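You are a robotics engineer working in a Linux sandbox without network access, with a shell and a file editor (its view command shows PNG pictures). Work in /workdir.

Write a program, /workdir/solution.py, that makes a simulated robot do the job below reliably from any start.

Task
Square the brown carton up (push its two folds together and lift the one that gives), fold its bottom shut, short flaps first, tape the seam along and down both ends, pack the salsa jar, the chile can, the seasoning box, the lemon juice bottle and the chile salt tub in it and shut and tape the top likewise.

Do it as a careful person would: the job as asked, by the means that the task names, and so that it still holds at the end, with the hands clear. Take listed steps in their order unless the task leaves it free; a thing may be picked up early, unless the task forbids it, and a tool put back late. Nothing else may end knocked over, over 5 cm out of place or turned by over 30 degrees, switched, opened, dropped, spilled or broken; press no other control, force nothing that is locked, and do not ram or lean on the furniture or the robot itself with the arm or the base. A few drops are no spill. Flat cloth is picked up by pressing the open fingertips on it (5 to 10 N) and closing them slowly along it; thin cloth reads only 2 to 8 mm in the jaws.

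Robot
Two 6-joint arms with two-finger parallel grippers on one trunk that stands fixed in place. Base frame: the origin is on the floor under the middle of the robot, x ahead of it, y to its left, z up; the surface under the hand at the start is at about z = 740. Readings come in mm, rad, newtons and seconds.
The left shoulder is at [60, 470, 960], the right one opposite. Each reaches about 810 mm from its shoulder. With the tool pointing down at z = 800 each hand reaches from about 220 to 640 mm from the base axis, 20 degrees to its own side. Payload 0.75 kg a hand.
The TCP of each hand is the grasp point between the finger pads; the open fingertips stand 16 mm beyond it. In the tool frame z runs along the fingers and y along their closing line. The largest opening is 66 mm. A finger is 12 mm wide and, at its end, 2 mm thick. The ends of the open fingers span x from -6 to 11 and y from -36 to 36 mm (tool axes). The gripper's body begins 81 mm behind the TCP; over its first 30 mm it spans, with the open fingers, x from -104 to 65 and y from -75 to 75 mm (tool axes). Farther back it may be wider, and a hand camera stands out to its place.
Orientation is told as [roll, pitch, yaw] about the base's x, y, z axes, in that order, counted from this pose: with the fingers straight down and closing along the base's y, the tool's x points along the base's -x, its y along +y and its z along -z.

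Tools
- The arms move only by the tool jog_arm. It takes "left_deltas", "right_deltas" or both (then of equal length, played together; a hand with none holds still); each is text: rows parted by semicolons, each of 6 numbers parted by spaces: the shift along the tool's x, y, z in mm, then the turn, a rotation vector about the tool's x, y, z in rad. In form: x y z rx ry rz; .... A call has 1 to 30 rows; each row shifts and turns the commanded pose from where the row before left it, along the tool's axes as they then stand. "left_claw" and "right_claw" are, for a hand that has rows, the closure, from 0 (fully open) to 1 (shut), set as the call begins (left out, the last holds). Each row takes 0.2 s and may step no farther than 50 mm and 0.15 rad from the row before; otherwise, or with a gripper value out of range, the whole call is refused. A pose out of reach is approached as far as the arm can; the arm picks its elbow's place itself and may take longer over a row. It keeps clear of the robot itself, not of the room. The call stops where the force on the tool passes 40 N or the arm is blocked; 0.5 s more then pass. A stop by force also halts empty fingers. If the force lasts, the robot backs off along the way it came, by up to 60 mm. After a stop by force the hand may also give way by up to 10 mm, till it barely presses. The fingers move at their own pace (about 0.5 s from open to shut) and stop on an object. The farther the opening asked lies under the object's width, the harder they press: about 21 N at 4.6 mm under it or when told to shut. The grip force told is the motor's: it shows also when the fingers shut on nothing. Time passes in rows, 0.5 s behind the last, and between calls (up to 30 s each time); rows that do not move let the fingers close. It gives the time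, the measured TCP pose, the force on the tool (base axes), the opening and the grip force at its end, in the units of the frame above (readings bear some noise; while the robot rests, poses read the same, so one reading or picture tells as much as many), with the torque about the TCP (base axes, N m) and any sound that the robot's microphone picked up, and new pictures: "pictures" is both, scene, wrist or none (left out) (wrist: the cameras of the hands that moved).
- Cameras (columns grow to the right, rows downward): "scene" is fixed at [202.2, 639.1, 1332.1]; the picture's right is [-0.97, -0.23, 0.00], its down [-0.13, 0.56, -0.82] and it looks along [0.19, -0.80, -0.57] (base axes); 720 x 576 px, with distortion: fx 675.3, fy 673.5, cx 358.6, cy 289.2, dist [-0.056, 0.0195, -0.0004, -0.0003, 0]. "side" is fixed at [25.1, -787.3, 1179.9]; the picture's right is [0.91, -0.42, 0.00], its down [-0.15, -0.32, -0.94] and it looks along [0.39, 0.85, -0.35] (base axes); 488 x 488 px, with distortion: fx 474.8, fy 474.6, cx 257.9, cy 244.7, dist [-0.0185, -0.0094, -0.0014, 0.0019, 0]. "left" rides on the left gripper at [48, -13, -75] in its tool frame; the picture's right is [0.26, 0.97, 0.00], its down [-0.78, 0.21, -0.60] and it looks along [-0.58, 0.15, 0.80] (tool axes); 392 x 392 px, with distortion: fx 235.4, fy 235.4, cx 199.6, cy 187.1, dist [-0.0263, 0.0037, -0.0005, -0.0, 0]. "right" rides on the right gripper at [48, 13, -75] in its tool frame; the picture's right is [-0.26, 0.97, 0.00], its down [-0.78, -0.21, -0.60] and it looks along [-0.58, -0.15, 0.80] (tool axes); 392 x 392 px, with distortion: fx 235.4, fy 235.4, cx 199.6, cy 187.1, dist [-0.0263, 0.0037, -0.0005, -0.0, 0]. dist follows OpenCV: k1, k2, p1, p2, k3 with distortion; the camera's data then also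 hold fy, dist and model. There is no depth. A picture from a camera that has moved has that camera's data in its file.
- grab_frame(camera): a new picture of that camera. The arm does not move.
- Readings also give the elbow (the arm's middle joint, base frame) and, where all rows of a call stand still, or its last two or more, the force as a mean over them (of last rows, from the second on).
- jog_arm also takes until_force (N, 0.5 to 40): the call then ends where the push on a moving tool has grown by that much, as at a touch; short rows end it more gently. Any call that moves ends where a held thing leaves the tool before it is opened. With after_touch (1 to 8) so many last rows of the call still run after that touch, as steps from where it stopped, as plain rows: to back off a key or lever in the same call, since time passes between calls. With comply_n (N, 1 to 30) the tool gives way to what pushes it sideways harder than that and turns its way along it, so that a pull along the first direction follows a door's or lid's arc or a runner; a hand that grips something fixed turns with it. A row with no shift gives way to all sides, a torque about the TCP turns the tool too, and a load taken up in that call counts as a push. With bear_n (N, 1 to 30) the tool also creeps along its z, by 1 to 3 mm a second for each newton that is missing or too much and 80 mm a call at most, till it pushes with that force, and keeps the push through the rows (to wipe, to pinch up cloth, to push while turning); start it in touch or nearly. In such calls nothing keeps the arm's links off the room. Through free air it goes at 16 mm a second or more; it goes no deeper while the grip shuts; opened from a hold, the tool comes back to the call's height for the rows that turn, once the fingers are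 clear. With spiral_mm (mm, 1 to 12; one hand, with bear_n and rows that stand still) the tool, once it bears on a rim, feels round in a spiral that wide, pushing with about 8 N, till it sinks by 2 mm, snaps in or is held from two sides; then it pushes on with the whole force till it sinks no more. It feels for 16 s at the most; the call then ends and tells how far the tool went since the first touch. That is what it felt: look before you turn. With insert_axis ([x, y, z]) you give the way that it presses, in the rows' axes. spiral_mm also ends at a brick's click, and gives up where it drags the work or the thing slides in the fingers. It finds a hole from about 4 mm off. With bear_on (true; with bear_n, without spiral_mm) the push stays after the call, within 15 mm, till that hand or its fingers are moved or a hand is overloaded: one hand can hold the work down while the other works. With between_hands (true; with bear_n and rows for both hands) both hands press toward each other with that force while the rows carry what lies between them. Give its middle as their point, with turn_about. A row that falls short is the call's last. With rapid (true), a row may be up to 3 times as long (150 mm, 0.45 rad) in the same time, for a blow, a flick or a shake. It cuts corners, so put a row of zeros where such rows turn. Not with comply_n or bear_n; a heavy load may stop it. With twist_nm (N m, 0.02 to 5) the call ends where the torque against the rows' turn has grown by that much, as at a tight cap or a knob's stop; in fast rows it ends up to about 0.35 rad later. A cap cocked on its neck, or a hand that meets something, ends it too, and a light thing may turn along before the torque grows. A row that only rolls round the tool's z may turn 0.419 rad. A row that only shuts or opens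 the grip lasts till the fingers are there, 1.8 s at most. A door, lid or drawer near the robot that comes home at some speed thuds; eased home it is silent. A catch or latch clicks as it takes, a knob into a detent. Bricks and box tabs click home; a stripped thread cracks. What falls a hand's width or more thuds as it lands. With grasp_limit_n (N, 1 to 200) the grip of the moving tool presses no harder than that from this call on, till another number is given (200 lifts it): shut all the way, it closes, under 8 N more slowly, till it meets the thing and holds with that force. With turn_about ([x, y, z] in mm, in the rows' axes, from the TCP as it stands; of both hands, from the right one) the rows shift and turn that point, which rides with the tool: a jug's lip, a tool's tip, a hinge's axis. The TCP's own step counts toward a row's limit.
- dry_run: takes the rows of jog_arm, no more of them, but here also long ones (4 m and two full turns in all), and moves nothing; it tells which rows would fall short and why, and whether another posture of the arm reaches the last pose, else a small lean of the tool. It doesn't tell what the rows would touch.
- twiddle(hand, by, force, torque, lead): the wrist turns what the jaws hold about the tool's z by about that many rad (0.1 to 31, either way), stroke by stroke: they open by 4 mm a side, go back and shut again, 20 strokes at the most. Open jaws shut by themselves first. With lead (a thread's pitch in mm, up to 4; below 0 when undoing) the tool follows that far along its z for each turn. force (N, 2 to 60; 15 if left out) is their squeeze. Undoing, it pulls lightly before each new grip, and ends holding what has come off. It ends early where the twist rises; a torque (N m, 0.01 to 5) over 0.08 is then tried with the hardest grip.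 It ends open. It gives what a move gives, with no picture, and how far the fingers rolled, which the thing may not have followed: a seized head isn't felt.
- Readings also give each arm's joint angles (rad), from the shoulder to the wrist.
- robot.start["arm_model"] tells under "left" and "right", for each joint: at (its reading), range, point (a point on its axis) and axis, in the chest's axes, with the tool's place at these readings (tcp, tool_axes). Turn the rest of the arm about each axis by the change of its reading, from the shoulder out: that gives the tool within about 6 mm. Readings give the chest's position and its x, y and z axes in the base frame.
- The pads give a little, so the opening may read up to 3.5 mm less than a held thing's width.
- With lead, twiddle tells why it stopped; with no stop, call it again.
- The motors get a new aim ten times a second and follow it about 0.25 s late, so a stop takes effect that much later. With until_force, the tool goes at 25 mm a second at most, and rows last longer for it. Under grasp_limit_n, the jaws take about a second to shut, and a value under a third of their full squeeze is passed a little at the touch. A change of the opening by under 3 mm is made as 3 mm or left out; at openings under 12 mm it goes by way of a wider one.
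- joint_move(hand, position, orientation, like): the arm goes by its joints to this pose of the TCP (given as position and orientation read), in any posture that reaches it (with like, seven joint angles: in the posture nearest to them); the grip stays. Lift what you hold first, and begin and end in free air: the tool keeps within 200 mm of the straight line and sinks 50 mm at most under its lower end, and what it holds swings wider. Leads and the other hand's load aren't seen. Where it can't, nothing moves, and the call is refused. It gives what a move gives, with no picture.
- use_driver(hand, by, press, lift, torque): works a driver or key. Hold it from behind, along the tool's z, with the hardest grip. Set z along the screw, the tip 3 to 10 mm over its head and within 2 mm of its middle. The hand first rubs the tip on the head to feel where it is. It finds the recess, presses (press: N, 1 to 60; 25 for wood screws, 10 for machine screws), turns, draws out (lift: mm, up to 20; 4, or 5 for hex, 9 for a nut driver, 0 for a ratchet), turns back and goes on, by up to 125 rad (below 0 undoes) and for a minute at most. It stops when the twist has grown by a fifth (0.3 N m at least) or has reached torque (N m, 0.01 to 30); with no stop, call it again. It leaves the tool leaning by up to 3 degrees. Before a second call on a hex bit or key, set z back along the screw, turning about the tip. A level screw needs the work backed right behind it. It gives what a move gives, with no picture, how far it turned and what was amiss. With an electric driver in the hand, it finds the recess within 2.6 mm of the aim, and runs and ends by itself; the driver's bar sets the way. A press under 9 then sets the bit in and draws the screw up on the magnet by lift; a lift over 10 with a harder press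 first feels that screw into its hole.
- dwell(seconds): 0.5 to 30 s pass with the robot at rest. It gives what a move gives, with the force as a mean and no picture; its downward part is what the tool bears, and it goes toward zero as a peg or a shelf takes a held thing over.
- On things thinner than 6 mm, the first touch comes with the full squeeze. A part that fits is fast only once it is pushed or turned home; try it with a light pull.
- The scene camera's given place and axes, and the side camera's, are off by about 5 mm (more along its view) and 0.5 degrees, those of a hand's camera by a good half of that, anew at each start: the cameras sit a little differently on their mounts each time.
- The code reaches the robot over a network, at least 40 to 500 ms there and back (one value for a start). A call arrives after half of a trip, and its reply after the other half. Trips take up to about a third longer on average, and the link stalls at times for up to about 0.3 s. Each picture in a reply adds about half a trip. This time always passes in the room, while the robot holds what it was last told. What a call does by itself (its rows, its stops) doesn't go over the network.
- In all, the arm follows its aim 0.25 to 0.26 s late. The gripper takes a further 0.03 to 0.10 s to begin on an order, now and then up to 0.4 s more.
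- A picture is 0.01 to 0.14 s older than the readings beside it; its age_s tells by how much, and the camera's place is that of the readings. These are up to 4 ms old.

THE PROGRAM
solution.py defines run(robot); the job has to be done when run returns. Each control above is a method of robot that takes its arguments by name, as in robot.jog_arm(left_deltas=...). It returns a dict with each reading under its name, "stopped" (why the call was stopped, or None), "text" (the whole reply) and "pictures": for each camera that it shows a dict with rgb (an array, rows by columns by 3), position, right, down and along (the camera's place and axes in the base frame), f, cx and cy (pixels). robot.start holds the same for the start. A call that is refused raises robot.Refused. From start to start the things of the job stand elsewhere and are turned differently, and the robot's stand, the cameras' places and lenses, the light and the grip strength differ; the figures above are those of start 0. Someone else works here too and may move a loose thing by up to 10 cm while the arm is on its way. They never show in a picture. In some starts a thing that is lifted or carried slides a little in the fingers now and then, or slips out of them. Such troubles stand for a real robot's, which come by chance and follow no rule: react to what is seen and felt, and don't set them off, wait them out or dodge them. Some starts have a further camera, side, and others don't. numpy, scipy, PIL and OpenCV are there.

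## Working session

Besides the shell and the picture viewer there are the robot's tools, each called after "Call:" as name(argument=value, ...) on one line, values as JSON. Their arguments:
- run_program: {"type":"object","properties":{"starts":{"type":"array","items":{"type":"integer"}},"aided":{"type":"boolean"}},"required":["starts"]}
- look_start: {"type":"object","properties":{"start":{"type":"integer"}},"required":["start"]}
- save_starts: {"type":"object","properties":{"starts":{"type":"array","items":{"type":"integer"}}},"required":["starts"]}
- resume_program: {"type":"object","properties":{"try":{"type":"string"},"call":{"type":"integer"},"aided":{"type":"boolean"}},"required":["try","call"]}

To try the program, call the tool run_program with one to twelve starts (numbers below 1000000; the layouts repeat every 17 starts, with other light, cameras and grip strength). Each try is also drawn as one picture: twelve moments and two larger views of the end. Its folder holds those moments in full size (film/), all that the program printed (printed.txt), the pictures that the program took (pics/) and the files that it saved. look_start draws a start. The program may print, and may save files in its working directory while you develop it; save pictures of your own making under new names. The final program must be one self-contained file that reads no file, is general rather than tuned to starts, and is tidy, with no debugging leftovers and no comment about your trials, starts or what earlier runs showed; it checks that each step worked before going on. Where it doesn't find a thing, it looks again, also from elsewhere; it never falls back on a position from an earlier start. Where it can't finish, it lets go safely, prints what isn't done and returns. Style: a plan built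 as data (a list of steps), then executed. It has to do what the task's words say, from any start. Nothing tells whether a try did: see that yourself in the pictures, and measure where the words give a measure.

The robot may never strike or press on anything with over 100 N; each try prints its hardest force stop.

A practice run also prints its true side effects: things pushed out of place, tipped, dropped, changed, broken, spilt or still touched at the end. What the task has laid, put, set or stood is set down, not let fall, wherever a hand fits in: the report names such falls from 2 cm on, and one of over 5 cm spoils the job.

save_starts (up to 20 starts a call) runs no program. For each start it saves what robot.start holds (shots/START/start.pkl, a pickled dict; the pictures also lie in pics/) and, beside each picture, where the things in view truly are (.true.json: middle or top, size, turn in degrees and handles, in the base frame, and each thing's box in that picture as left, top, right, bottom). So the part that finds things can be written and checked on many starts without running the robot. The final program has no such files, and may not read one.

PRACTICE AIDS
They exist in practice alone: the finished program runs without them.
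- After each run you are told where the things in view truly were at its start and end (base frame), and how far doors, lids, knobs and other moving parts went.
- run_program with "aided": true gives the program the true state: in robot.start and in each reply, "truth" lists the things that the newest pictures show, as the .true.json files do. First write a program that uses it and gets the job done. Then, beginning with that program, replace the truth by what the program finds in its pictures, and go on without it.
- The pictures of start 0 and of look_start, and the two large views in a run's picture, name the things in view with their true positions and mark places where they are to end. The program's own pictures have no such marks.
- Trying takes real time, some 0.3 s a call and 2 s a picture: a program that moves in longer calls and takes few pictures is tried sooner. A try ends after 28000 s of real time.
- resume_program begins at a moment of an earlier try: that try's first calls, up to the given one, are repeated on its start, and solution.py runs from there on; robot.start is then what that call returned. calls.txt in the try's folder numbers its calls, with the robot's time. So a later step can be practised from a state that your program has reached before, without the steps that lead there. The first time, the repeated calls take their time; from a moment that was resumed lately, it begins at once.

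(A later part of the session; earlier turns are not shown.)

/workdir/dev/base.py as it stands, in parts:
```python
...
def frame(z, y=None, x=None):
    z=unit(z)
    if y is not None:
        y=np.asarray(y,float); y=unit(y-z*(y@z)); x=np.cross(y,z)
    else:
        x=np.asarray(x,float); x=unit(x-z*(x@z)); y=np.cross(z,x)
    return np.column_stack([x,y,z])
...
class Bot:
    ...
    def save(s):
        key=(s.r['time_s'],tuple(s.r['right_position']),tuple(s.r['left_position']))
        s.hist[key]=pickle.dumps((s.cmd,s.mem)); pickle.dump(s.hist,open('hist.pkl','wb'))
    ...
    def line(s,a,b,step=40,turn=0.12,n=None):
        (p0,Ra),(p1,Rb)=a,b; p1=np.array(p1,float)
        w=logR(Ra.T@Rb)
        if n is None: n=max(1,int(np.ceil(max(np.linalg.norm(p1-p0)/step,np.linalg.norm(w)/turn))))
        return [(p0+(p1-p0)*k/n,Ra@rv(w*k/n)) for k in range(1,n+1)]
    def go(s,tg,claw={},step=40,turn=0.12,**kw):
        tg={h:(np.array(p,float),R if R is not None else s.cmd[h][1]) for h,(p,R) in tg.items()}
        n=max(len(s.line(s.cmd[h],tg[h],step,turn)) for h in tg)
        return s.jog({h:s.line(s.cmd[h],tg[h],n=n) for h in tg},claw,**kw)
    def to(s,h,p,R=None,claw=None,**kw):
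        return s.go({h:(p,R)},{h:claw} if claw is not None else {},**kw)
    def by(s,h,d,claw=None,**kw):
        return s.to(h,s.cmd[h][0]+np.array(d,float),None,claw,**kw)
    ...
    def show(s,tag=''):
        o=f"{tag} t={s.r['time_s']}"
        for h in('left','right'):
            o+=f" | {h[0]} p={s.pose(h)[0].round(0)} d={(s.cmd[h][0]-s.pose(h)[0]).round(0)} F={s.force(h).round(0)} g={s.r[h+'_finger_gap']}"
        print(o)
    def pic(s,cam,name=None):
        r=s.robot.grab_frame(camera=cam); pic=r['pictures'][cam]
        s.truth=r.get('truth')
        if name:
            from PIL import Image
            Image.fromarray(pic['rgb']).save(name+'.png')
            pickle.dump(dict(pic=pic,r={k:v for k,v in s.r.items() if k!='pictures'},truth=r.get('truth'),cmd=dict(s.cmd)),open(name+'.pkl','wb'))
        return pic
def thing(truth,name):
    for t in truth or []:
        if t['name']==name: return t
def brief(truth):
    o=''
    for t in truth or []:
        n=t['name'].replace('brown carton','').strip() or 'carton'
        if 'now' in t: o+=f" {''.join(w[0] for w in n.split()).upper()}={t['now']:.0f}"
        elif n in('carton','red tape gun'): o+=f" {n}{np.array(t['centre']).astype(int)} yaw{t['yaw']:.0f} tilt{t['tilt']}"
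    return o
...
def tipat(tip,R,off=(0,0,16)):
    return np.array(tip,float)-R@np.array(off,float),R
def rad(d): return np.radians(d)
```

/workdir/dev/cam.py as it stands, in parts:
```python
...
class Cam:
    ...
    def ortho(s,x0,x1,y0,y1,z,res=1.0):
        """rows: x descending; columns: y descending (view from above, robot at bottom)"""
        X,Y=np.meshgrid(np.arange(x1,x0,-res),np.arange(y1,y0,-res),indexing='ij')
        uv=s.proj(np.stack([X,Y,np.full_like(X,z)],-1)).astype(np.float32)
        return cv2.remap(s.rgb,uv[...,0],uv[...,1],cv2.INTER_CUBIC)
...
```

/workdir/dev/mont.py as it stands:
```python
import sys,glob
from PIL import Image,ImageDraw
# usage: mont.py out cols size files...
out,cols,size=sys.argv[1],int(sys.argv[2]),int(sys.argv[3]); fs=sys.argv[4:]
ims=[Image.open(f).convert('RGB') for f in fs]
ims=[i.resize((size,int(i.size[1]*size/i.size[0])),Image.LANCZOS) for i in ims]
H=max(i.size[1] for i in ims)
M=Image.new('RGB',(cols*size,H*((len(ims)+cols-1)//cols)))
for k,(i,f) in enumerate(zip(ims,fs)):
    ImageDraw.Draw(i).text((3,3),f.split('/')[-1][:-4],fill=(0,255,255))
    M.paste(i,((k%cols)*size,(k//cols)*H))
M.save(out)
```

```bash
cd /workdir; cat > solution.py <<'EOF'
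import sys; sys.path.insert(0,'/workdir/dev')
from base import *
def run(robot):
    b=Bot(robot)
    def st(n,save=True):
        b.pic('scene',n if save else None); t=b.truth; c=thing(t,'brown carton'); w=thing(t,'brown carton left wall'); b.show(f"{n} {brief(t)}\n   "); return w['now'] if w else 0
    def RR(lean): return frame((0,np.sin(rad(lean)),-np.cos(rad(lean))),x=(-1,0,0))
    x=310; yp=-24; oR=(2,-33,16)
    b.by('left',(0,0,120)); st('a')
    RL=frame((0,-np.sin(rad(42)),-np.cos(rad(42))),x=(0,1,0))
    b.to('left',*tipat((317,205,860),RL),claw=0)
    b.to('left',*tipat((317,200,755),RL),step=15)
    b.to('left',*tipat((317,188,743),RL),step=5); st('b')
    for k,a in enumerate([15,20,30,45,60,75,90]):
        r=128
        b.to('right',*tipat((x,yp-r*np.cos(rad(a))+4,744+r*np.sin(rad(a))),RR(min(25+a,65)),oR),step=8); st(f'c{k}')
    b.by('right',(0,-60,20),step=10); st('d')
    robot.dwell(seconds=10); st('e')
EOF
```

```text
(no output)
```

Call:
resume_program(try="013_start7", call=13, aided=true)

```text
start 7: the program ran to its end; ended at 60 s after 24 calls; force stops 0; side effects: kit carton right is still touched; kit carton left is still touched; kit salsa is still touched; picture: runs/014_start7/film.png
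truly, at the start (base frame, mm): brown carton middle [315.0, 75.0, 742.0], turned -90.0 degrees; salsa jar middle [417.0, 287.0, 778.0], turned 28.0 degrees; brown carton inside top [268.0, 75.0, 813.0], turned -90.0 degrees; chile can middle [499.0, 32.0, 770.0], turned 83.0 degrees; seasoning box middle [526.0, 219.0, 779.0], turned 67.0 degrees; lemon juice bottle middle [474.0, -83.0, 782.0], turned -48.0 degrees; chile salt tub middle [490.0, -160.0, 781.0], turned -90.0 degrees; brown carton back wall middle [315.0, -65.0, 751.0], turned to 178.0 degrees (shut 90.0, open 0.0); brown carton back top flap middle [404.0, -65.0, 751.0], turned to 0.0 degrees (shut 90.0, open 0.0); brown carton back bottom flap middle [226.0, -65.0, 751.0], turned to 0.0 degrees (shut 90.0, open 0.0); red tape gun middle [356.0, -283.0, 769.0], turned 5.0 degrees; brown carton front top flap middle [404.0, 75.0, 742.0], turned to 0.0 degrees (shut 90.0, open 0.0); brown carton left wall middle [315.0, 110.0, 748.0], turned to 2.0 degrees (shut 90.0, open 0.0); brown carton left top flap middle [400.0, 110.0, 748.0], turned to 0.0 degrees (shut 90.0, open 0.0); brown carton front bottom flap middle [226.0, 75.0, 742.0], turned to 0.0 degrees (shut 90.0, open 0.0); brown carton left bottom flap middle [230.0, 110.0, 748.0], turned to 0.0 degrees (shut 90.0, open 0.0)
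truly, at the end (base frame, mm): brown carton middle [320.0, 109.0, 792.0], turned -88.0 degrees; salsa jar middle [421.0, 278.0, 783.0], turned 30.0 degrees; brown carton inside top [272.0, 142.0, 855.0], turned -88.0 degrees; chile can middle [499.0, 32.0, 770.0], turned 83.0 degrees; seasoning box middle [526.0, 219.0, 779.0], turned 67.0 degrees; lemon juice bottle middle [474.0, -83.0, 782.0], turned -48.0 degrees; chile salt tub middle [490.0, -160.0, 781.0], turned -90.0 degrees; brown carton left wall middle [319.0, 143.0, 780.0], turned to 2.0 degrees (shut 90.0, open 0.0); brown carton right wall middle [326.0, -43.0, 878.0], turned to 2.0 degrees (shut 90.0, open 0.0); brown carton left top flap middle [404.0, 146.0, 780.0], turned to -0.2 degrees (shut 90.0, open 0.0); brown carton right bottom flap middle [241.0, -46.0, 877.0], turned to -0.0 degrees (shut 90.0, open 0.0); brown carton back wall middle [325.0, -9.0, 866.0], turned to 178.0 degrees (shut 90.0, open 0.0); brown carton front top flap middle [409.0, 113.0, 792.0], turned to -0.1 degrees (shut 90.0, open 0.0); brown carton back bottom flap middle [236.0, -13.0, 866.0], turned to 0.0 degrees (shut 90.0, open 0.0); brown carton left bottom flap middle [234.0, 140.0, 780.0], turned to 0.0 degrees (shut 90.0, open 0.0); brown carton right top flap middle [411.0, -40.0, 878.0], turned to -0.0 degrees (shut 90.0, open 0.0)
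truly, parts that move: brown carton back wall turns from 90 (shut) to 0 (open) degrees: 178 at the start, 169.4 to 178 on the way, 178 at the end; brown carton back top flap turns from 90 (shut) to 0 (open) degrees: 0 at the start, 0 to 0 on the way, 0 at the end; brown carton back bottom flap turns from 90 (shut) to 0 (open) degrees: 0 at the start, 0 to 0 on the way, 0 at the end; brown carton front top flap turns from 90 (shut) to 0 (open) degrees: 0 at the start, -0.1 to 0 on the way, -0.1 at the end; brown carton left wall turns from 90 (shut) to 0 (open) degrees: 2 at the start, 2 to 10.6 on the way, 2 at the end; brown carton left top flap turns from 90 (shut) to 0 (open) degrees: 0 at the start, -0.2 to 0.4 on the way, -0.2 at the end; brown carton front bottom flap turns from 90 (shut) to 0 (open) degrees: 0 at the start, 0 to 0 on the way, -0 at the end; brown carton left bottom flap turns from 90 (shut) to 0 (open) degrees: 0 at the start, 0 to 0 on the way, 0 at the end
[-8.  1. 20.] g=65.7 | r p=[ 308. -142.  793.] d=[-1.  0.  4.] F=[ 3.  3. -7.] g=65.9
c0  carton[312  98 751] yaw-90 tilt5 LW=5 BW=175 LTF=-0 LBF=0 FTF=-0 BBF=0 BTF=0 FBF=-0 red tape gun[ 356 -283  769] yaw5 tilt0
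    t=30.0 | l p=[316. 188. 767.] d=[  1.  11. -12.] F=[-8.  1. 19.] g=65.7 | r p=[ 309. -131.  805.] d=[3. 3. 5.] F=[-1.  0. -6.] g=65.9
c1  carton[313 104 755] yaw-90 tilt7 LW=5 LTF=-0 BW=175 LBF=0 FTF=-0 BBF=0 BTF=0 FBF=-0 red tape gun[ 356 -283  769] yaw5 tilt0
    t=32.2 | l p=[317. 188. 767.] d=[  0.  11. -12.] F=[-8.  0. 18.] g=65.7 | r p=[ 312. -128.  820.] d=[ 0. -0.  2.] F=[ 7.  6. -7.] g=65.9
c2  carton[313 105 763] yaw-90 tilt12 LW=2 LTF=-0 BW=178 FTF=-0 LBF=0 BBF=0 FBF=-0 BTF=0 red tape gun[ 356 -283  769] yaw5 tilt0
    t=34.5 | l p=[317. 188. 767.] d=[  0.  11. -12.] F=[-7.  2. 21.] g=65.8 | r p=[ 313. -126.  839.] d=[-1.  1.  6.] F=[ 8.  5. -9.] g=65.9
c3  carton[315 106 773] yaw-89 tilt17 LW=2 LTF=-0 BW=178 FTF=-0 LBF=0 BBF=0 FBF=-0 BTF=0 red tape gun[ 356 -283  769] yaw5 tilt0
    t=37.1 | l p=[318. 188. 768.] d=[ -1.  10. -14.] F=[-7.  4. 24.] g=65.9 | r p=[ 314. -112.  868.] d=[-2.  1.  3.] F=[ 4.  3. -6.] g=65.9
c4  carton[316 107 779] yaw-89 tilt21 LW=2 BW=178 LTF=-0 FTF=-0 BBF=0 LBF=0 BTF=0 FBF=-0 red tape gun[ 356 -283  769] yaw5 tilt0
    t=39.7 | l p=[319. 188. 770.] d=[ -2.  10. -15.] F=[-8.  6. 27.] g=65.9 | r p=[313. -91. 882.] d=[-1.  6.  9.] F=[  0.  -3. -11.] g=65.9
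c5  carton[318 110 788] yaw-88 tilt26 LW=2 BW=178 LTF=-0 BBF=0 FTF=-0 LBF=0 BTF=0 FBF=-0 red tape gun[ 356 -283  769] yaw5 tilt0
    t=42.4 | l p=[321. 189. 771.] d=[ -4.  10. -16.] F=[-7.  7. 30.] g=65.9 | r p=[315. -61. 897.] d=[-3.  7.  7.] F=[-2. -5. -5.] g=65.9
c6  carton[320 113 796] yaw-87 tilt31 BW=178 LW=2 LTF=-0 BBF=0 FTF=-0 LBF=0 BTF=0 FBF=-0 red tape gun[ 356 -283  769] yaw5 tilt0
    t=45.1 | l p=[322. 190. 772.] d=[ -5.   9. -17.] F=[-7.  8. 32.] g=65.9 | r p=[318. -30. 907.] d=[-6. 10.  1.] F=[ -8. -16.   5.] g=65.9
d  carton[320 110 791] yaw-88 tilt28 LW=2 LTF=-0 BW=178 FTF=-0 BBF=0 LBF=0 FBF=-0 BTF=0 red tape gun[ 356 -283  769] yaw5 tilt0
    t=48.0 | l p=[322. 188. 771.] d=[ -5.  10. -17.] F=[-7.  3. 25.] g=65.7 | r p=[313. -80. 923.] d=[-1. -1.  6.] F=[ 8.  8. -8.] g=65.9
e  carton[320 109 792] yaw-88 tilt29 LW=2 LTF=-0 BW=178 FTF=-0 BBF=0 LBF=0 FBF=-0 BTF=0 red tape gun[ 356 -283  769] yaw5 tilt0
    t=48.0 | l p=[322. 188. 771.] d=[ -5.  10. -17.] F=[-7.  3. 25.] g=65.7 | r p=[313. -80. 923.] d=[-1. -1.  6.] F=[ 8.  8. -8.] g=65.9
```

```bash
cd /workdir; cat > dev/layouts.py <<'EOF'
import sys; sys.path.insert(0,'/workdir/dev')
from base import *; from cam import *
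import glob
tiles=[]
for s in range(17):
    st=pickle.load(open(f'shots/{s}/start.pkl','rb'))
    T={}
    for f in glob.glob(f'shots/{s}/pics/*.true.json'):
        d=json.load(open(f))
        for t in (d if isinstance(d,list) else d['things']): T[t['name']]=t
    x0,x1,y0,y1,res=100,760,-620,620,2.5
    img=Cam(st['pictures']['scene']).ortho(x0,x1,y0,y1,740,res)
    img=np.ascontiguousarray(img)
    def px(p): return (int((y1-p[1])/res),int((x1-p[0])/res))
    for n,t in T.items():
        if 'size' in t and 'centre' in t:
            c=np.array(t['centre'][:2]); a=rad(t['yaw']); u=np.array([np.cos(a),np.sin(a)]); v=np.array([-u[1],u[0]])
            sx,sy=t['size'][:2]
            if n=='brown carton': c=c+u*70; sx,sy=350,246
            P=[px(c+u*i*sx/2+v*j*sy/2) for i,j in((1,1),(1,-1),(-1,-1),(-1,1))]
            cv2.polylines(img,[np.array(P)],True,(255,0,255),1)
    for y in range(-600,601,100): cv2.line(img,px((100,y)),px((115,y)),(0,255,255),1)
    for x in range(200,701,100): cv2.line(img,px((x,620)),px((x,600)),(0,255,255),1)
    cv2.putText(img,str(s),(5,20),0,.6,(0,255,255),2)
    tiles.append(img)
tiles.append(tiles[0]*0)
Image.fromarray(np.vstack([np.hstack(tiles[i:i+3]) for i in range(0,18,3)])).save('pics/layouts.png')
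EOF
python3 dev/layouts.py
```

```text
(no output)
```

View /workdir/pics/layouts.png

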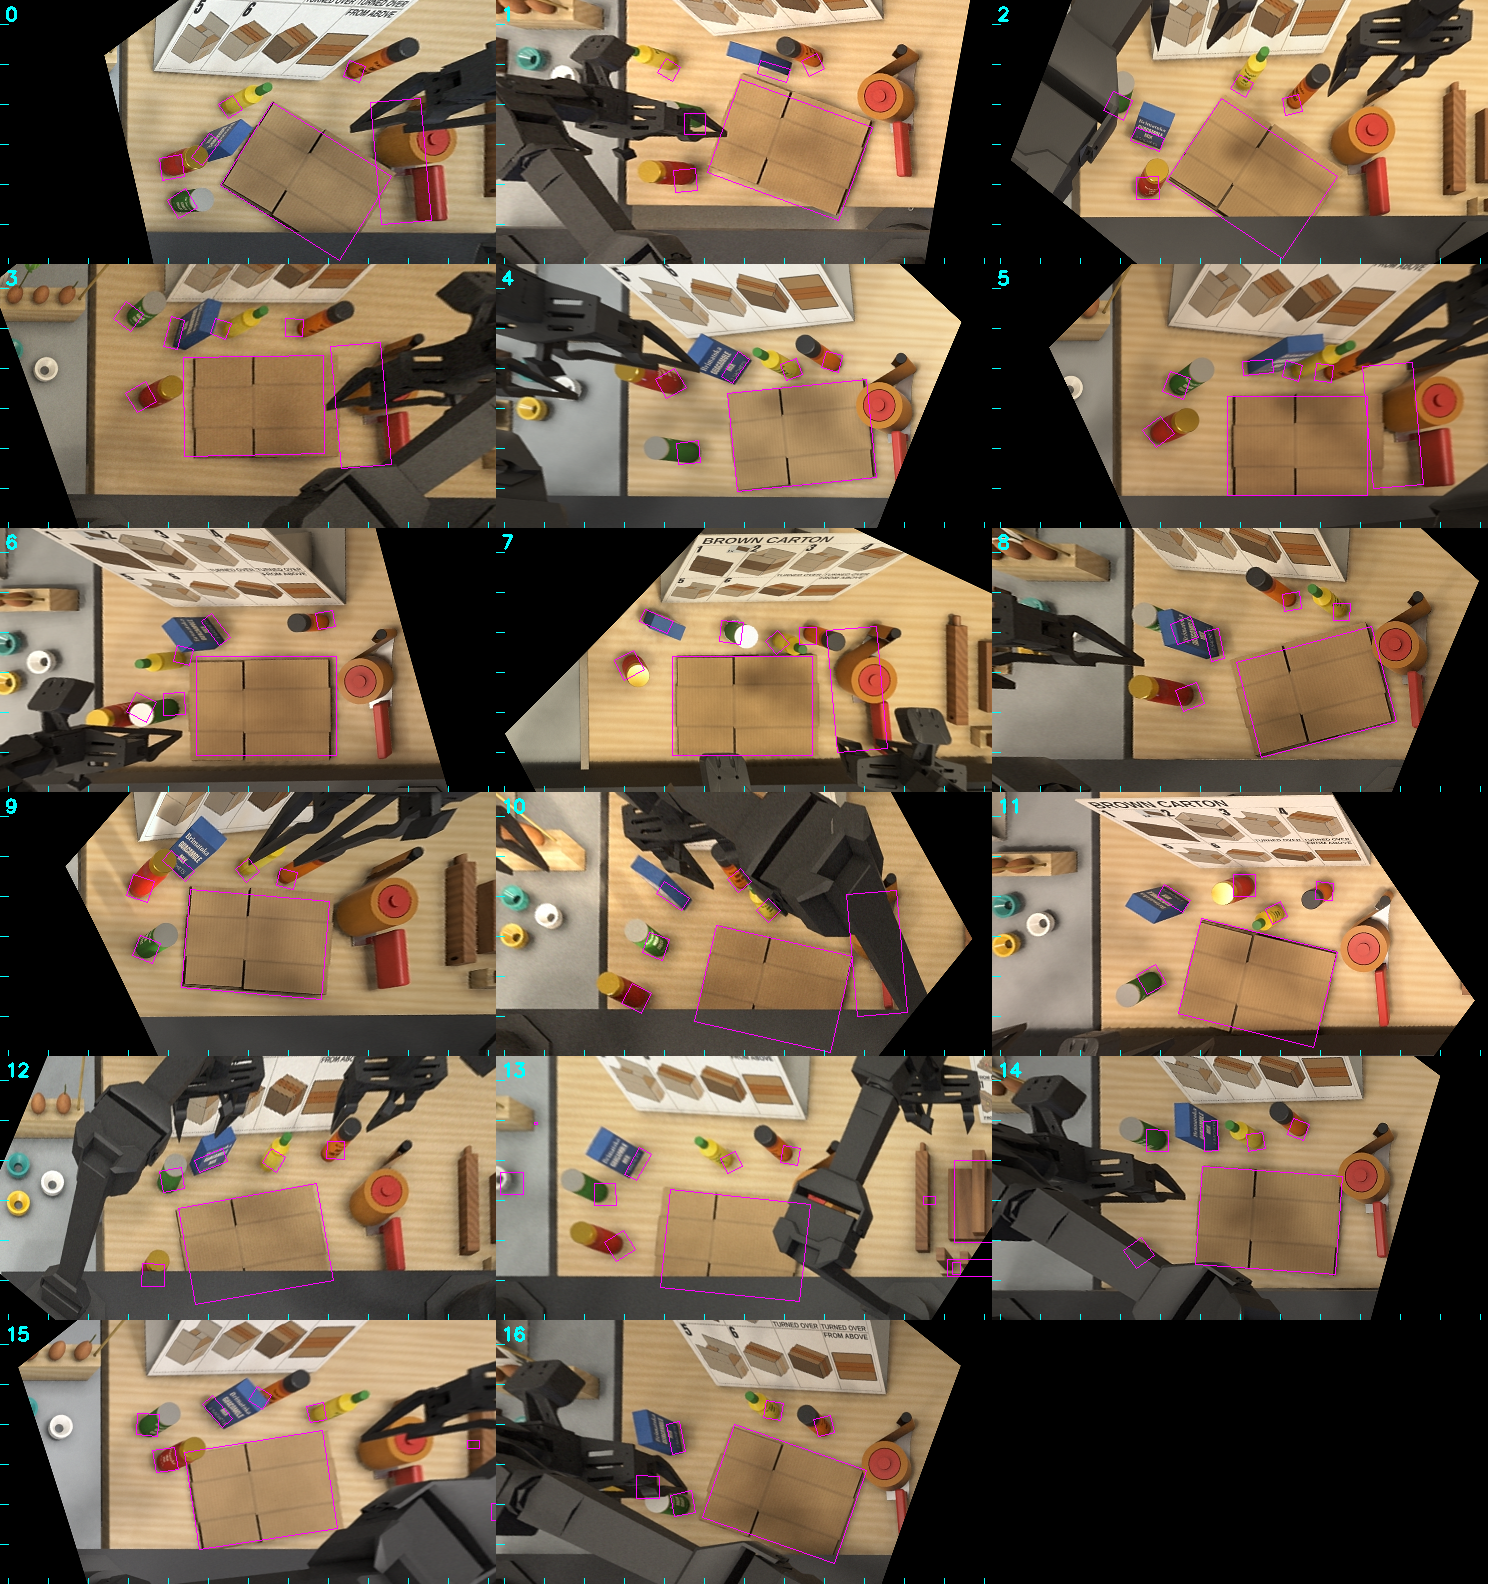

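```bash
cd /workdir; cat > solution.py <<'EOF'
import sys; sys.path.insert(0,'/workdir/dev')
from base import *
def run(robot):
    b=Bot(robot)
    def st(n,save=True):
        b.pic('scene',n if save else None); t=b.truth; c=thing(t,'brown carton'); w=thing(t,'brown carton left wall') or thing(t,'brown carton right wall'); b.show(f"{n} {c and c['centre']} yaw{c and c['yaw']} tilt{c and c['tilt']} a={w and w['now']}"); return w['now'] if w else 0
    def RR(lean): return frame((0,np.sin(rad(lean)),-np.cos(rad(lean))),x=(-1,0,0))
    x=358; yr=-171; yp=-26; oR=(2,-33,16)
    b.to('right',*tipat((x,yr-12,755),RR(25),oR),step=15)
    b.to('right',*tipat((x,yr-12,737),RR(25),oR),step=5); st('a0')
    b.to('right',*tipat((x,yr+9,742),RR(25),oR),step=4); st('a1')
    def arc(a,r=128): return tipat((x,yp-r*np.cos(rad(a)),744+r*np.sin(rad(a))),RR(min(25+a,60)),oR)
    for k,a in enumerate([6,12,20,30,42]):
        b.to('right',*arc(a),step=5); st(f'b{k}')
    b.by('left',(30,0,30),step=10); st('c0')
    b.by('left',(0,0,120))
    RL=frame((0,-np.sin(rad(35)),-np.cos(rad(35))),x=(0,1,0))
    b.to('left',*tipat((317,215,880),RL),claw=0)
    b.to('left',*tipat((317,205,755),RL),step=15)
    b.to('left',*tipat((317,190,745),RL),step=5); st('c1')
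    for k,a in enumerate([50,60,70,80]):
        b.to('right',*arc(a),step=8); st(f'd{k}')
    b.by('right',(0,-60,20),step=10); st('e')
    robot.dwell(seconds=10); st('f')
EOF
```

```text
(no output)
```

Call:
resume_program(try="013_start7", call=5, aided=true)

```text
start 7: the program ran to its end; ended at 65 s after 34 calls; force stops 0; side effects: kit carton left is still touched; picture: runs/015_start7/film.png
truly, at the start (base frame, mm): brown carton middle [315.0, 75.0, 742.0], turned -90.0 degrees; salsa jar middle [417.0, 287.0, 778.0], turned 28.0 degrees; brown carton inside top [268.0, 75.0, 813.0], turned -90.0 degrees; chile can middle [499.0, 32.0, 770.0], turned 83.0 degrees; seasoning box middle [526.0, 219.0, 779.0], turned 67.0 degrees; lemon juice bottle middle [474.0, -83.0, 782.0], turned -48.0 degrees; chile salt tub middle [490.0, -160.0, 781.0], turned -90.0 degrees; brown carton back wall middle [315.0, -65.0, 751.0], turned to 178.0 degrees (shut 90.0, open 0.0); brown carton back top flap middle [404.0, -65.0, 751.0], turned to 0.0 degrees (shut 90.0, open 0.0); brown carton back bottom flap middle [226.0, -65.0, 751.0], turned to 0.0 degrees (shut 90.0, open 0.0); red tape gun middle [356.0, -283.0, 769.0], turned 5.0 degrees; brown carton front top flap middle [404.0, 75.0, 742.0], turned to 0.0 degrees (shut 90.0, open 0.0); brown carton left wall middle [315.0, 110.0, 748.0], turned to 2.0 degrees (shut 90.0, open 0.0); brown carton left top flap middle [400.0, 110.0, 748.0], turned to 0.0 degrees (shut 90.0, open 0.0); brown carton front bottom flap middle [226.0, 75.0, 742.0], turned to 0.0 degrees (shut 90.0, open 0.0); brown carton left bottom flap middle [230.0, 110.0, 748.0], turned to 0.0 degrees (shut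 90.0, open 0.0)
truly, at the end (base frame, mm): brown carton middle [326.0, 111.0, 742.0], turned -97.0 degrees; salsa jar middle [417.0, 287.0, 778.0], turned 28.0 degrees; brown carton inside top [280.0, 117.0, 813.0], turned -97.0 degrees; chile can middle [499.0, 32.0, 770.0], turned 83.0 degrees; seasoning box middle [526.0, 219.0, 779.0], turned 67.0 degrees; lemon juice bottle middle [474.0, -83.0, 782.0], turned -48.0 degrees; chile salt tub middle [490.0, -160.0, 781.0], turned -90.0 degrees; brown carton left wall middle [331.0, 146.0, 751.0], turned to 4.7 degrees (shut 90.0, open 0.0); brown carton left bottom flap middle [247.0, 157.0, 751.0], turned to 0.0 degrees (shut 90.0, open 0.0); brown carton left top flap middle [415.0, 135.0, 751.0], turned to 0.4 degrees (shut 90.0, open 0.0); brown carton front bottom flap middle [238.0, 123.0, 742.0], turned to 0.0 degrees (shut 90.0, open 0.0); brown carton front top flap middle [414.0, 100.0, 742.0], turned to 0.0 degrees (shut 90.0, open 0.0); brown carton back top flap middle [397.0, -38.0, 757.0], turned to 0.0 degrees (shut 90.0, open 0.0); brown carton back wall middle [308.0, -27.0, 757.0], turned to 175.3 degrees (shut 90.0, open 0.0); brown carton back bottom flap middle [220.0, -16.0, 757.0], turned to -0.5 degrees (shut 90.0, open 0.0); red tape gun middle [355.0, -286.0, 769.0], turned -5.0 degrees
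truly, parts that move: brown carton back wall turns from 90 (shut) to 0 (open) degrees: 178 at the start, 145.9 to 178 on the way, 175.3 at the end; brown carton back top flap turns from 90 (shut) to 0 (open) degrees: 0 at the start, 0 to 0 on the way, 0 at the end; brown carton back bottom flap turns from 90 (shut) to 0 (open) degrees: 0 at the start, -0.5 to 0 on the way, -0.5 at the end; brown carton front top flap turns from 90 (shut) to 0 (open) degrees: 0 at the start, 0 to 1.5 on the way, 0 at the end; brown carton left wall turns from 90 (shut) to 0 (open) degrees: 2 at the start, 2 to 34.1 on the way, 4.7 at the end; brown carton left top flap turns from 90 (shut) to 0 (open) degrees: 0 at the start, 0 to 0.9 on the way, 0.4 at the end; brown carton front bottom flap turns from 90 (shut) to 0 (open) degrees: 0 at the start, 0 to 0 on the way, 0 at the end; brown carton left bottom flap turns from 90 (shut) to 0 (open) degrees: 0 at the start, 0 to 0 on the way, 0 at the end
0] yaw-90.0 tilt0 a=2.0 t=15.8 | l p=[445. 101. 753.] d=[ -6.  -1. -11.] F=[-0.  3. 13.] g=0.0 | r p=[ 363. -145.  780.] d=[ -3.   6. -10.] F=[-13. -15.  22.] g=65.9
b0 [321.0, 83.0, 742.0] yaw-91.0 tilt0 a=2.2 t=18.2 | l p=[449. 105. 753.] d=[-10.  -5. -11.] F=[ 1.  5. 16.] g=0.0 | r p=[ 366. -145.  782.] d=[-6. 12.  6.] F=[ 2. -6. -1.] g=65.9
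b1 [321.0, 85.0, 742.0] yaw-92.0 tilt0 a=5.6 t=21.0 | l p=[450. 106. 753.] d=[-10.  -6. -11.] F=[ 0.  6. 13.] g=0.0 | r p=[ 365. -149.  791.] d=[-5. 14. 12.] F=[ 9. -3. -8.] g=65.9
b2 [323.0, 89.0, 742.0] yaw-92.0 tilt1 a=13.9 t=23.5 | l p=[452. 109. 753.] d=[-13.  -9. -12.] F=[ 2.  6. 16.] g=0.0 | r p=[ 364. -149.  810.] d=[-4. 14. 12.] F=[ 7. -6. -6.] g=65.9
b3 [326.0, 93.0, 743.0] yaw-93.0 tilt2 a=24.8 t=26.3 | l p=[455. 111. 753.] d=[-15. -11. -11.] F=[ 1.  6. 15.] g=0.0 | r p=[ 366. -145.  835.] d=[-6. 14.  9.] F=[ 6. -8. -4.] g=65.9
b4 [326.0, 94.0, 743.0] yaw-93.0 tilt1 a=34.1 t=29.4 | l p=[455. 112. 753.] d=[-16. -11. -11.] F=[ 2.  6. 14.] g=0.0 | r p=[ 367. -135.  854.] d=[-7. 17. 12.] F=[ -4. -16.  -2.] g=65.9
c0 [324.0, 116.0, 742.0] yaw-96.0 tilt0 a=10.7 t=32.0 | l p=[470.  99. 772.] d=[-0.  1. -0.] F=[-19.  12.   3.] g=0.0 | r p=[ 357. -118.  862.] d=[ 3. -0.  4.] F=[-2. -1. -3.] g=65.9
c1 [325.0, 113.0, 742.0] yaw-97.0 tilt0 a=4.7 t=41.0 | l p=[318. 200. 763.] d=[-1. -1. -5.] F=[-5.  6.  8.] g=65.5 | r p=[ 359. -117.  864.] d=[ 1. -1.  2.] F=[-1.  1. -1.] g=65.9
d0 [325.0, 112.0, 742.0] yaw-97.0 tilt0 a=4.7 t=43.3 | l p=[318. 200. 763.] d=[-1. -1. -5.] F=[-5.  5.  9.] g=65.4 | r p=[ 358. -107.  871.] d=[2. 2. 7.] F=[ 1. -0. -7.] g=65.9
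d1 [326.0, 112.0, 742.0] yaw-97.0 tilt0 a=4.7 t=45.5 | l p=[318. 199. 763.] d=[-1. -0. -5.] F=[-4.  4.  8.] g=65.4 | r p=[358. -90. 884.] d=[2. 3. 7.] F=[ 1.  0. -8.] g=65.9
d2 [326.0, 112.0, 742.0] yaw-97.0 tilt0 a=4.7 t=47.8 | l p=[318. 199. 763.] d=[-1.  0. -5.] F=[-4.  5.  9.] g=65.4 | r p=[359. -69. 896.] d=[1. 2. 5.] F=[-2. -1. -4.] g=65.9
d3 [326.0, 112.0, 742.0] yaw-97.0 tilt0 a=4.7 t=50.0 | l p=[318. 199. 763.] d=[-2.  0. -5.] F=[-3.  4.  8.] g=65.4 | r p=[358. -47. 909.] d=[ 2.  1. -2.] F=[-6. -5.  1.] g=65.9
e [326.0, 112.0, 742.0] yaw-97.0 tilt0 a=4.7 t=53.0 | l p=[319. 199. 763.] d=[-2.  0. -5.] F=[-4.  4.  7.] g=65.4 | r p=[ 360. -105.  922.] d=[-0. -1.  5.] F=[ 9.  7. -6.] g=65.9
f [326.0, 111.0, 742.0] yaw-97.0 tilt0 a=4.7 t=53.0 | l p=[319. 199. 763.] d=[-2.  0. -5.] F=[-4.  4.  7.] g=65.4 | r p=[ 360. -105.  922.] d=[-0. -1.  5.] F=[ 9.  7. -6.] g=65.9
```

```bash
cd /workdir; python3 - <<'EOF'
from PIL import Image
import subprocess
for n in ['a1','b1','b3','b4','c0','c1']:
    Image.open(f'runs/015_start7/{n}.png').crop((150,120,560,480)).save(f'pics/t_{n}.png')
EOF
python3 dev/mont.py pics/m.png 3 500 pics/t_{a1,b1,b3,b4,c0,c1}.png; cat runs/015_start7/calls.txt | tr '\n' ';'
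```

```text
1 3.6 s jog_arm;2 5.9 s jog_arm;3 7.0 s jog_arm;4 7.4 s grab_frame;5 9.6 s jog_arm;6 11.2 s jog_arm;7 12.9 s jog_arm;8 13.2 s grab_frame;9 15.8 s jog_arm;10 16.1 s grab_frame;11 18.2 s jog_arm;12 18.7 s grab_frame;13 21.0 s jog_arm;14 21.3 s grab_frame;15 23.5 s jog_arm;16 23.9 s grab_frame;17 26.3 s jog_arm;18 26.8 s grab_frame;19 29.4 s jog_arm;20 29.7 s grab_frame;21 32.0 s jog_arm;22 32.3 s grab_frame;23 34.3 s jog_arm;24 36.6 s jog_arm;25 39.3 s jog_arm;26 41.0 s jog_arm;27 41.4 s grab_frame;28 43.3 s jog_arm;29 43.6 s grab_frame;30 45.5 s jog_arm;31 45.9 s grab_frame;32 47.8 s jog_arm;33 48.1 s grab_frame;34 50.0 s jog_arm;35 50.4 s grab_frame;36 53.0 s jog_arm;37 53.4 s grab_frame;38 64.6 s dwell;39 65.0 s grab_frame;
```

View /workdir/pics/m.png

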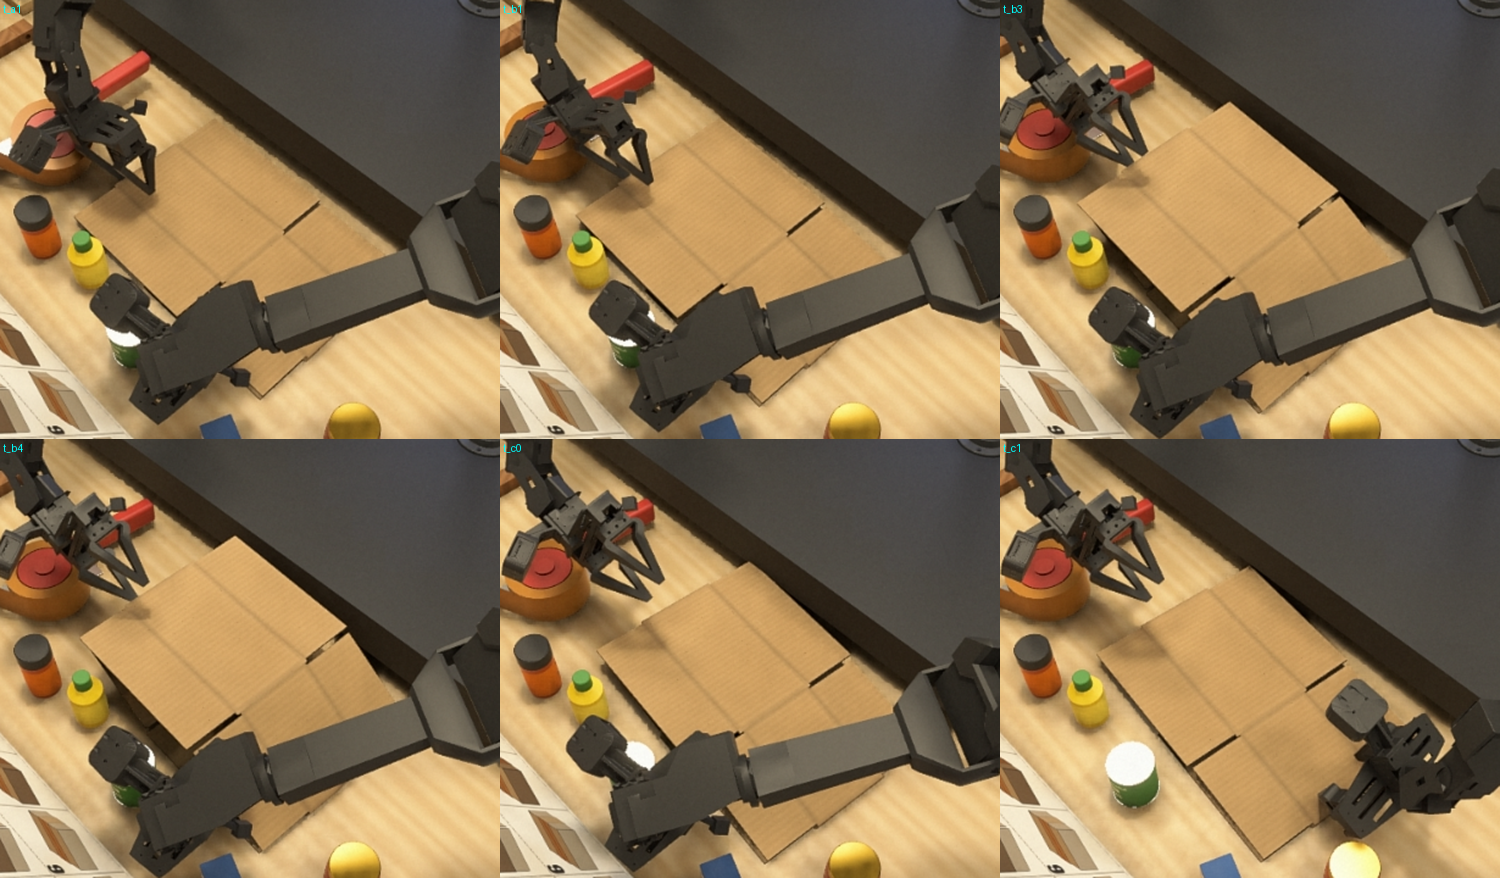

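```bash
cd /workdir; cat >> dev/base.py <<'EOF'
UP=np.array([0,0,1.])
def hdir(deg): return np.array([np.cos(rad(deg)),np.sin(rad(deg)),0.])
def wall(t):
    for n,f in (('left wall',lambda a:a),('right wall',lambda a:a),('back wall',lambda a:180-a)):
        w=thing(t,'brown carton '+n)
        if w: return f(w['now'])
def status(b,n,save=False,cam='scene'):
    b.pic(cam,n if save else None); t=b.truth; c=thing(t,'brown carton')
    fl=''.join(f" {''.join(w[0] for w in x['name'].split()[2:4]).upper()}={x['now']:.0f}" for x in t if 'flap' in x['name'] and abs(x['now'])>2)
    b.show(f"{n} {c and [int(v) for v in c['centre']]} yaw{c and c['yaw']} tilt{c and c['tilt']} a={wall(t)}{fl}")
EOF
cat > solution.py <<'EOF'
import sys; sys.path.insert(0,'/workdir/dev')
from base import *
def run(robot):
    b=Bot(robot)
    st=lambda n,s=True: status(b,n,s)
    st('a'); c=thing(b.truth,'brown carton'); C=np.array(c['centre']); C[2]=740; u=hdir(c['yaw']); v=np.cross(UP,u)
    LF=C-105*u; CR=C+105*u; oR=(2,-33,16)
    def RR(lean): return frame(-u*np.sin(rad(lean))-UP*np.cos(rad(lean)),x=-v)
    RL=frame(u*np.sin(rad(30))-UP*np.cos(rad(30)),x=-u)
    b.go({'left':tipat(LF-14*u+60*UP,RL),'right':tipat(CR+155*u+60*UP,RR(25),oR)})
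    b.go({'left':tipat(LF-14*u+12*UP,RL),'right':tipat(CR+155*u+12*UP,RR(25),oR)},step=15)
    b.go({'left':tipat(LF-8*u-3*UP,RL),'right':tipat(CR+150*u+0*UP,RR(25),oR)},step=5); st('b')
    b.go({'left':tipat(LF+2*u-3*UP,RL),'right':tipat(CR+122*u+6*UP,RR(25),oR)},step=5); st('c')
    def arc(a,r=122): return tipat(CR+4*UP+r*(u*np.cos(rad(a))+UP*np.sin(rad(a))),RR(min(25+a,60)),oR)
    for k,a in enumerate([10,20,30,45,60,75,88]):
        b.to('right',*arc(a),step=8); st(f'd{k}')
    for k,a in enumerate([70,50,30,10]):
        b.to('right',*arc(a),step=8); st(f'e{k}')
EOF
```

```text
(no output)
```

Call:
resume_program(try="015_start7", call=24, aided=true)

```text
start 7: the program ran to its end; ended at 75 s after 29 calls; force stops 2, the hardest at 40 N; side effects: kit carton back is still touched; picture: runs/016_start7/film.png
truly, at the start (base frame, mm): brown carton middle [315.0, 75.0, 742.0], turned -90.0 degrees; salsa jar middle [417.0, 287.0, 778.0], turned 28.0 degrees; brown carton inside top [268.0, 75.0, 813.0], turned -90.0 degrees; chile can middle [499.0, 32.0, 770.0], turned 83.0 degrees; seasoning box middle [526.0, 219.0, 779.0], turned 67.0 degrees; lemon juice bottle middle [474.0, -83.0, 782.0], turned -48.0 degrees; chile salt tub middle [490.0, -160.0, 781.0], turned -90.0 degrees; brown carton back wall middle [315.0, -65.0, 751.0], turned to 178.0 degrees (shut 90.0, open 0.0); brown carton back top flap middle [404.0, -65.0, 751.0], turned to 0.0 degrees (shut 90.0, open 0.0); brown carton back bottom flap middle [226.0, -65.0, 751.0], turned to 0.0 degrees (shut 90.0, open 0.0); red tape gun middle [356.0, -283.0, 769.0], turned 5.0 degrees; brown carton front top flap middle [404.0, 75.0, 742.0], turned to 0.0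 degrees (shut 90.0, open 0.0); brown carton left wall middle [315.0, 110.0, 748.0], turned to 2.0 degrees (shut 90.0, open 0.0); brown carton left top flap middle [400.0, 110.0, 748.0], turned to 0.0 degrees (shut 90.0, open 0.0); brown carton front bottom flap middle [226.0, 75.0, 742.0], turned to 0.0 degrees (shut 90.0, open 0.0); brown carton left bottom flap middle [230.0, 110.0, 748.0], turned to 0.0 degrees (shut 90.0, open 0.0)
truly, at the end (base frame, mm): brown carton middle [330.0, 136.0, 742.0], turned -96.0 degrees; salsa jar middle [424.0, 302.0, 778.0], turned 26.0 degrees; brown carton inside top [283.0, 140.0, 813.0], turned -96.0 degrees; chile can middle [499.0, 32.0, 770.0], turned 83.0 degrees; seasoning box middle [526.0, 219.0, 779.0], turned 67.0 degrees; lemon juice bottle middle [474.0, -83.0, 782.0], turned -48.0 degrees; chile salt tub middle [490.0, -160.0, 781.0], turned -90.0 degrees; brown carton left wall middle [333.0, 172.0, 757.0], turned to 9.7 degrees (shut 90.0, open 0.0); brown carton right wall middle [313.0, -38.0, 754.0], turned to 9.7 degrees (shut 90.0, open 0.0); brown carton left top flap middle [418.0, 163.0, 757.0], turned to 0.2 degrees (shut 90.0, open 0.0); brown carton back wall middle [316.0, -2.0, 769.0], turned to 170.3 degrees (shut 90.0, open 0.0); brown carton right bottom flap middle [228.0, -30.0, 754.0], turned to -0.0 degrees (shut 90.0, open 0.0); brown carton left bottom flap middle [249.0, 180.0, 757.0], turned to 0.0 degrees (shut 90.0, open 0.0); brown carton front top flap middle [418.0, 127.0, 742.0], turned to 0.0 degrees (shut 90.0, open 0.0); brown carton right top flap middle [397.0, -46.0, 754.0], turned to 0.3 degrees (shut 90.0, open 0.0); brown carton back bottom flap middle [228.0, 7.0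, 770.0], turned to -0.5 degrees (shut 90.0, open 0.0)
truly, parts that move: brown carton back wall turns from 90 (shut) to 0 (open) degrees: 178 at the start, 145.9 to 178 on the way, 170.3 at the end; brown carton back top flap turns from 90 (shut) to 0 (open) degrees: 0 at the start, 0 to 0 on the way, 0 at the end; brown carton back bottom flap turns from 90 (shut) to 0 (open) degrees: 0 at the start, -0.5 to 0 on the way, -0.5 at the end; brown carton front top flap turns from 90 (shut) to 0 (open) degrees: 0 at the start, 0 to 1.5 on the way, 0 at the end; brown carton left wall turns from 90 (shut) to 0 (open) degrees: 2 at the start, 2 to 34.1 on the way, 9.7 at the end; brown carton left top flap turns from 90 (shut) to 0 (open) degrees: 0 at the start, 0 to 0.9 on the way, 0.2 at the end; brown carton front bottom flap turns from 90 (shut) to 0 (open) degrees: 0 at the start, 0 to 0 on the way, 0 at the end; brown carton left bottom flap turns from 90 (shut) to 0 (open) degrees: 0 at the start, 0 to 0 on the way, 0 at the end
on the tool passed its limit at 40 N (the readings are from after the stop); the commanded pose is now the measured one
b [324, 116, 742] yaw-96.0 tilt0 a=10.7 t=42.3 | l p=[341. 223. 789.] d=[0. 0. 0.] F=[ 2. -1.  1.] g=65.5 | r p=[ 302. -120.  783.] d=[0. 0. 0.] F=[ 0.  2. -4.] g=65.9
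  STOP stopped in row 8 (left hand): the force on the tool passed its limit at 40 N (the readings are from after the stop); the commanded pose is now the measured one
c [324, 116, 742] yaw-96.0 tilt0 a=10.4 t=45.6 | l p=[334. 200. 782.] d=[0. 0. 0.] F=[ 4. -5. -2.] g=65.5 | r p=[305. -94. 779.] d=[0. 0. 0.] F=[ 4.  6. -4.] g=65.9
d0 [325, 127, 742] yaw-97.0 tilt0 a=12.5 t=47.9 | l p=[334. 200. 782.] d=[ 0. -0.  0.] F=[ 2. -3. -2.] g=65.5 | r p=[304. -94. 793.] d=[1. 3. 4.] F=[ 7.  8. -9.] g=65.9
d1 [326, 133, 749] yaw-96.0 tilt4 a=12.5 t=50.2 | l p=[334. 201. 782.] d=[ 0. -0. -0.] F=[ 2. -2. -2.] g=65.7 | r p=[303. -94. 816.] d=[1. 3. 4.] F=[ 7.  7. -8.] g=65.9
d2 [327, 140, 755] yaw-96.0 tilt7 a=12.5 t=52.6 | l p=[334. 201. 782.] d=[ 0. -1. -0.] F=[ 1. -2. -2.] g=65.7 | r p=[303. -90. 838.] d=[1. 2. 4.] F=[ 7.  6. -7.] g=65.9
d3 [328, 145, 764] yaw-96.0 tilt12 a=10.0 t=55.1 | l p=[334. 201. 782.] d=[-0. -1. -0.] F=[ 1. -2. -0.] g=65.7 | r p=[305. -80. 857.] d=[ 1.  9. 10.] F=[ 1. -2. -8.] g=65.9
d4 [328, 149, 776] yaw-96.0 tilt19 a=3.4 t=57.6 | l p=[334. 202. 783.] d=[-0. -1. -0.] F=[ 1. -2.  1.] g=65.7 | r p=[308. -54. 877.] d=[1. 8. 9.] F=[ 1. -2. -9.] g=65.9
d5 [332, 152, 786] yaw-95.0 tilt25 a=2.0 t=60.1 | l p=[337. 203. 785.] d=[-3. -3. -3.] F=[-0.  3.  8.] g=65.9 | r p=[316. -27. 897.] d=[-4.  9.  1.] F=[ -6. -11.   1.] g=65.9
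d6 [334, 154, 790] yaw-94.0 tilt28 a=2.0 t=62.5 | l p=[339. 204. 788.] d=[-5. -4. -5.] F=[-1.  5. 11.] g=65.9 | r p=[321.  -3. 902.] d=[-6. 12.  1.] F=[ -6. -12.   0.] g=65.9
e0 [331, 147, 781] yaw-96.0 tilt22 a=6.5 t=65.0 | l p=[337. 202. 787.] d=[-3. -2. -4.] F=[-2.  2.  5.] g=65.7 | r p=[310. -31. 889.] d=[0. 3. 7.] F=[ 8. 10. -7.] g=65.9
e1 [330, 138, 770] yaw-96.0 tilt15 a=10.0 t=67.9 | l p=[337. 203. 786.] d=[-3. -2. -4.] F=[-1.  1.  5.] g=65.7 | r p=[305. -66. 870.] d=[2. 2. 4.] F=[ 7.  8. -7.] g=65.9
e2 [331, 133, 761] yaw-95.0 tilt10 a=10.7 t=70.9 | l p=[337. 203. 786.] d=[-3. -3. -3.] F=[-1.  1.  4.] g=65.7 | r p=[307. -88. 848.] d=[-3. -0. -7.] F=[0. 1. 4.] g=65.9
e3 [330, 134, 743] yaw-96.0 tilt0 a=11.0 t=73.8 | l p=[337. 203. 786.] d=[-3. -3. -3.] F=[-1.  0.  4.] g=65.7 | r p=[304. -96. 802.] d=[ 0.  6. -5.] F=[-5. -6.  4.] g=65.9
```

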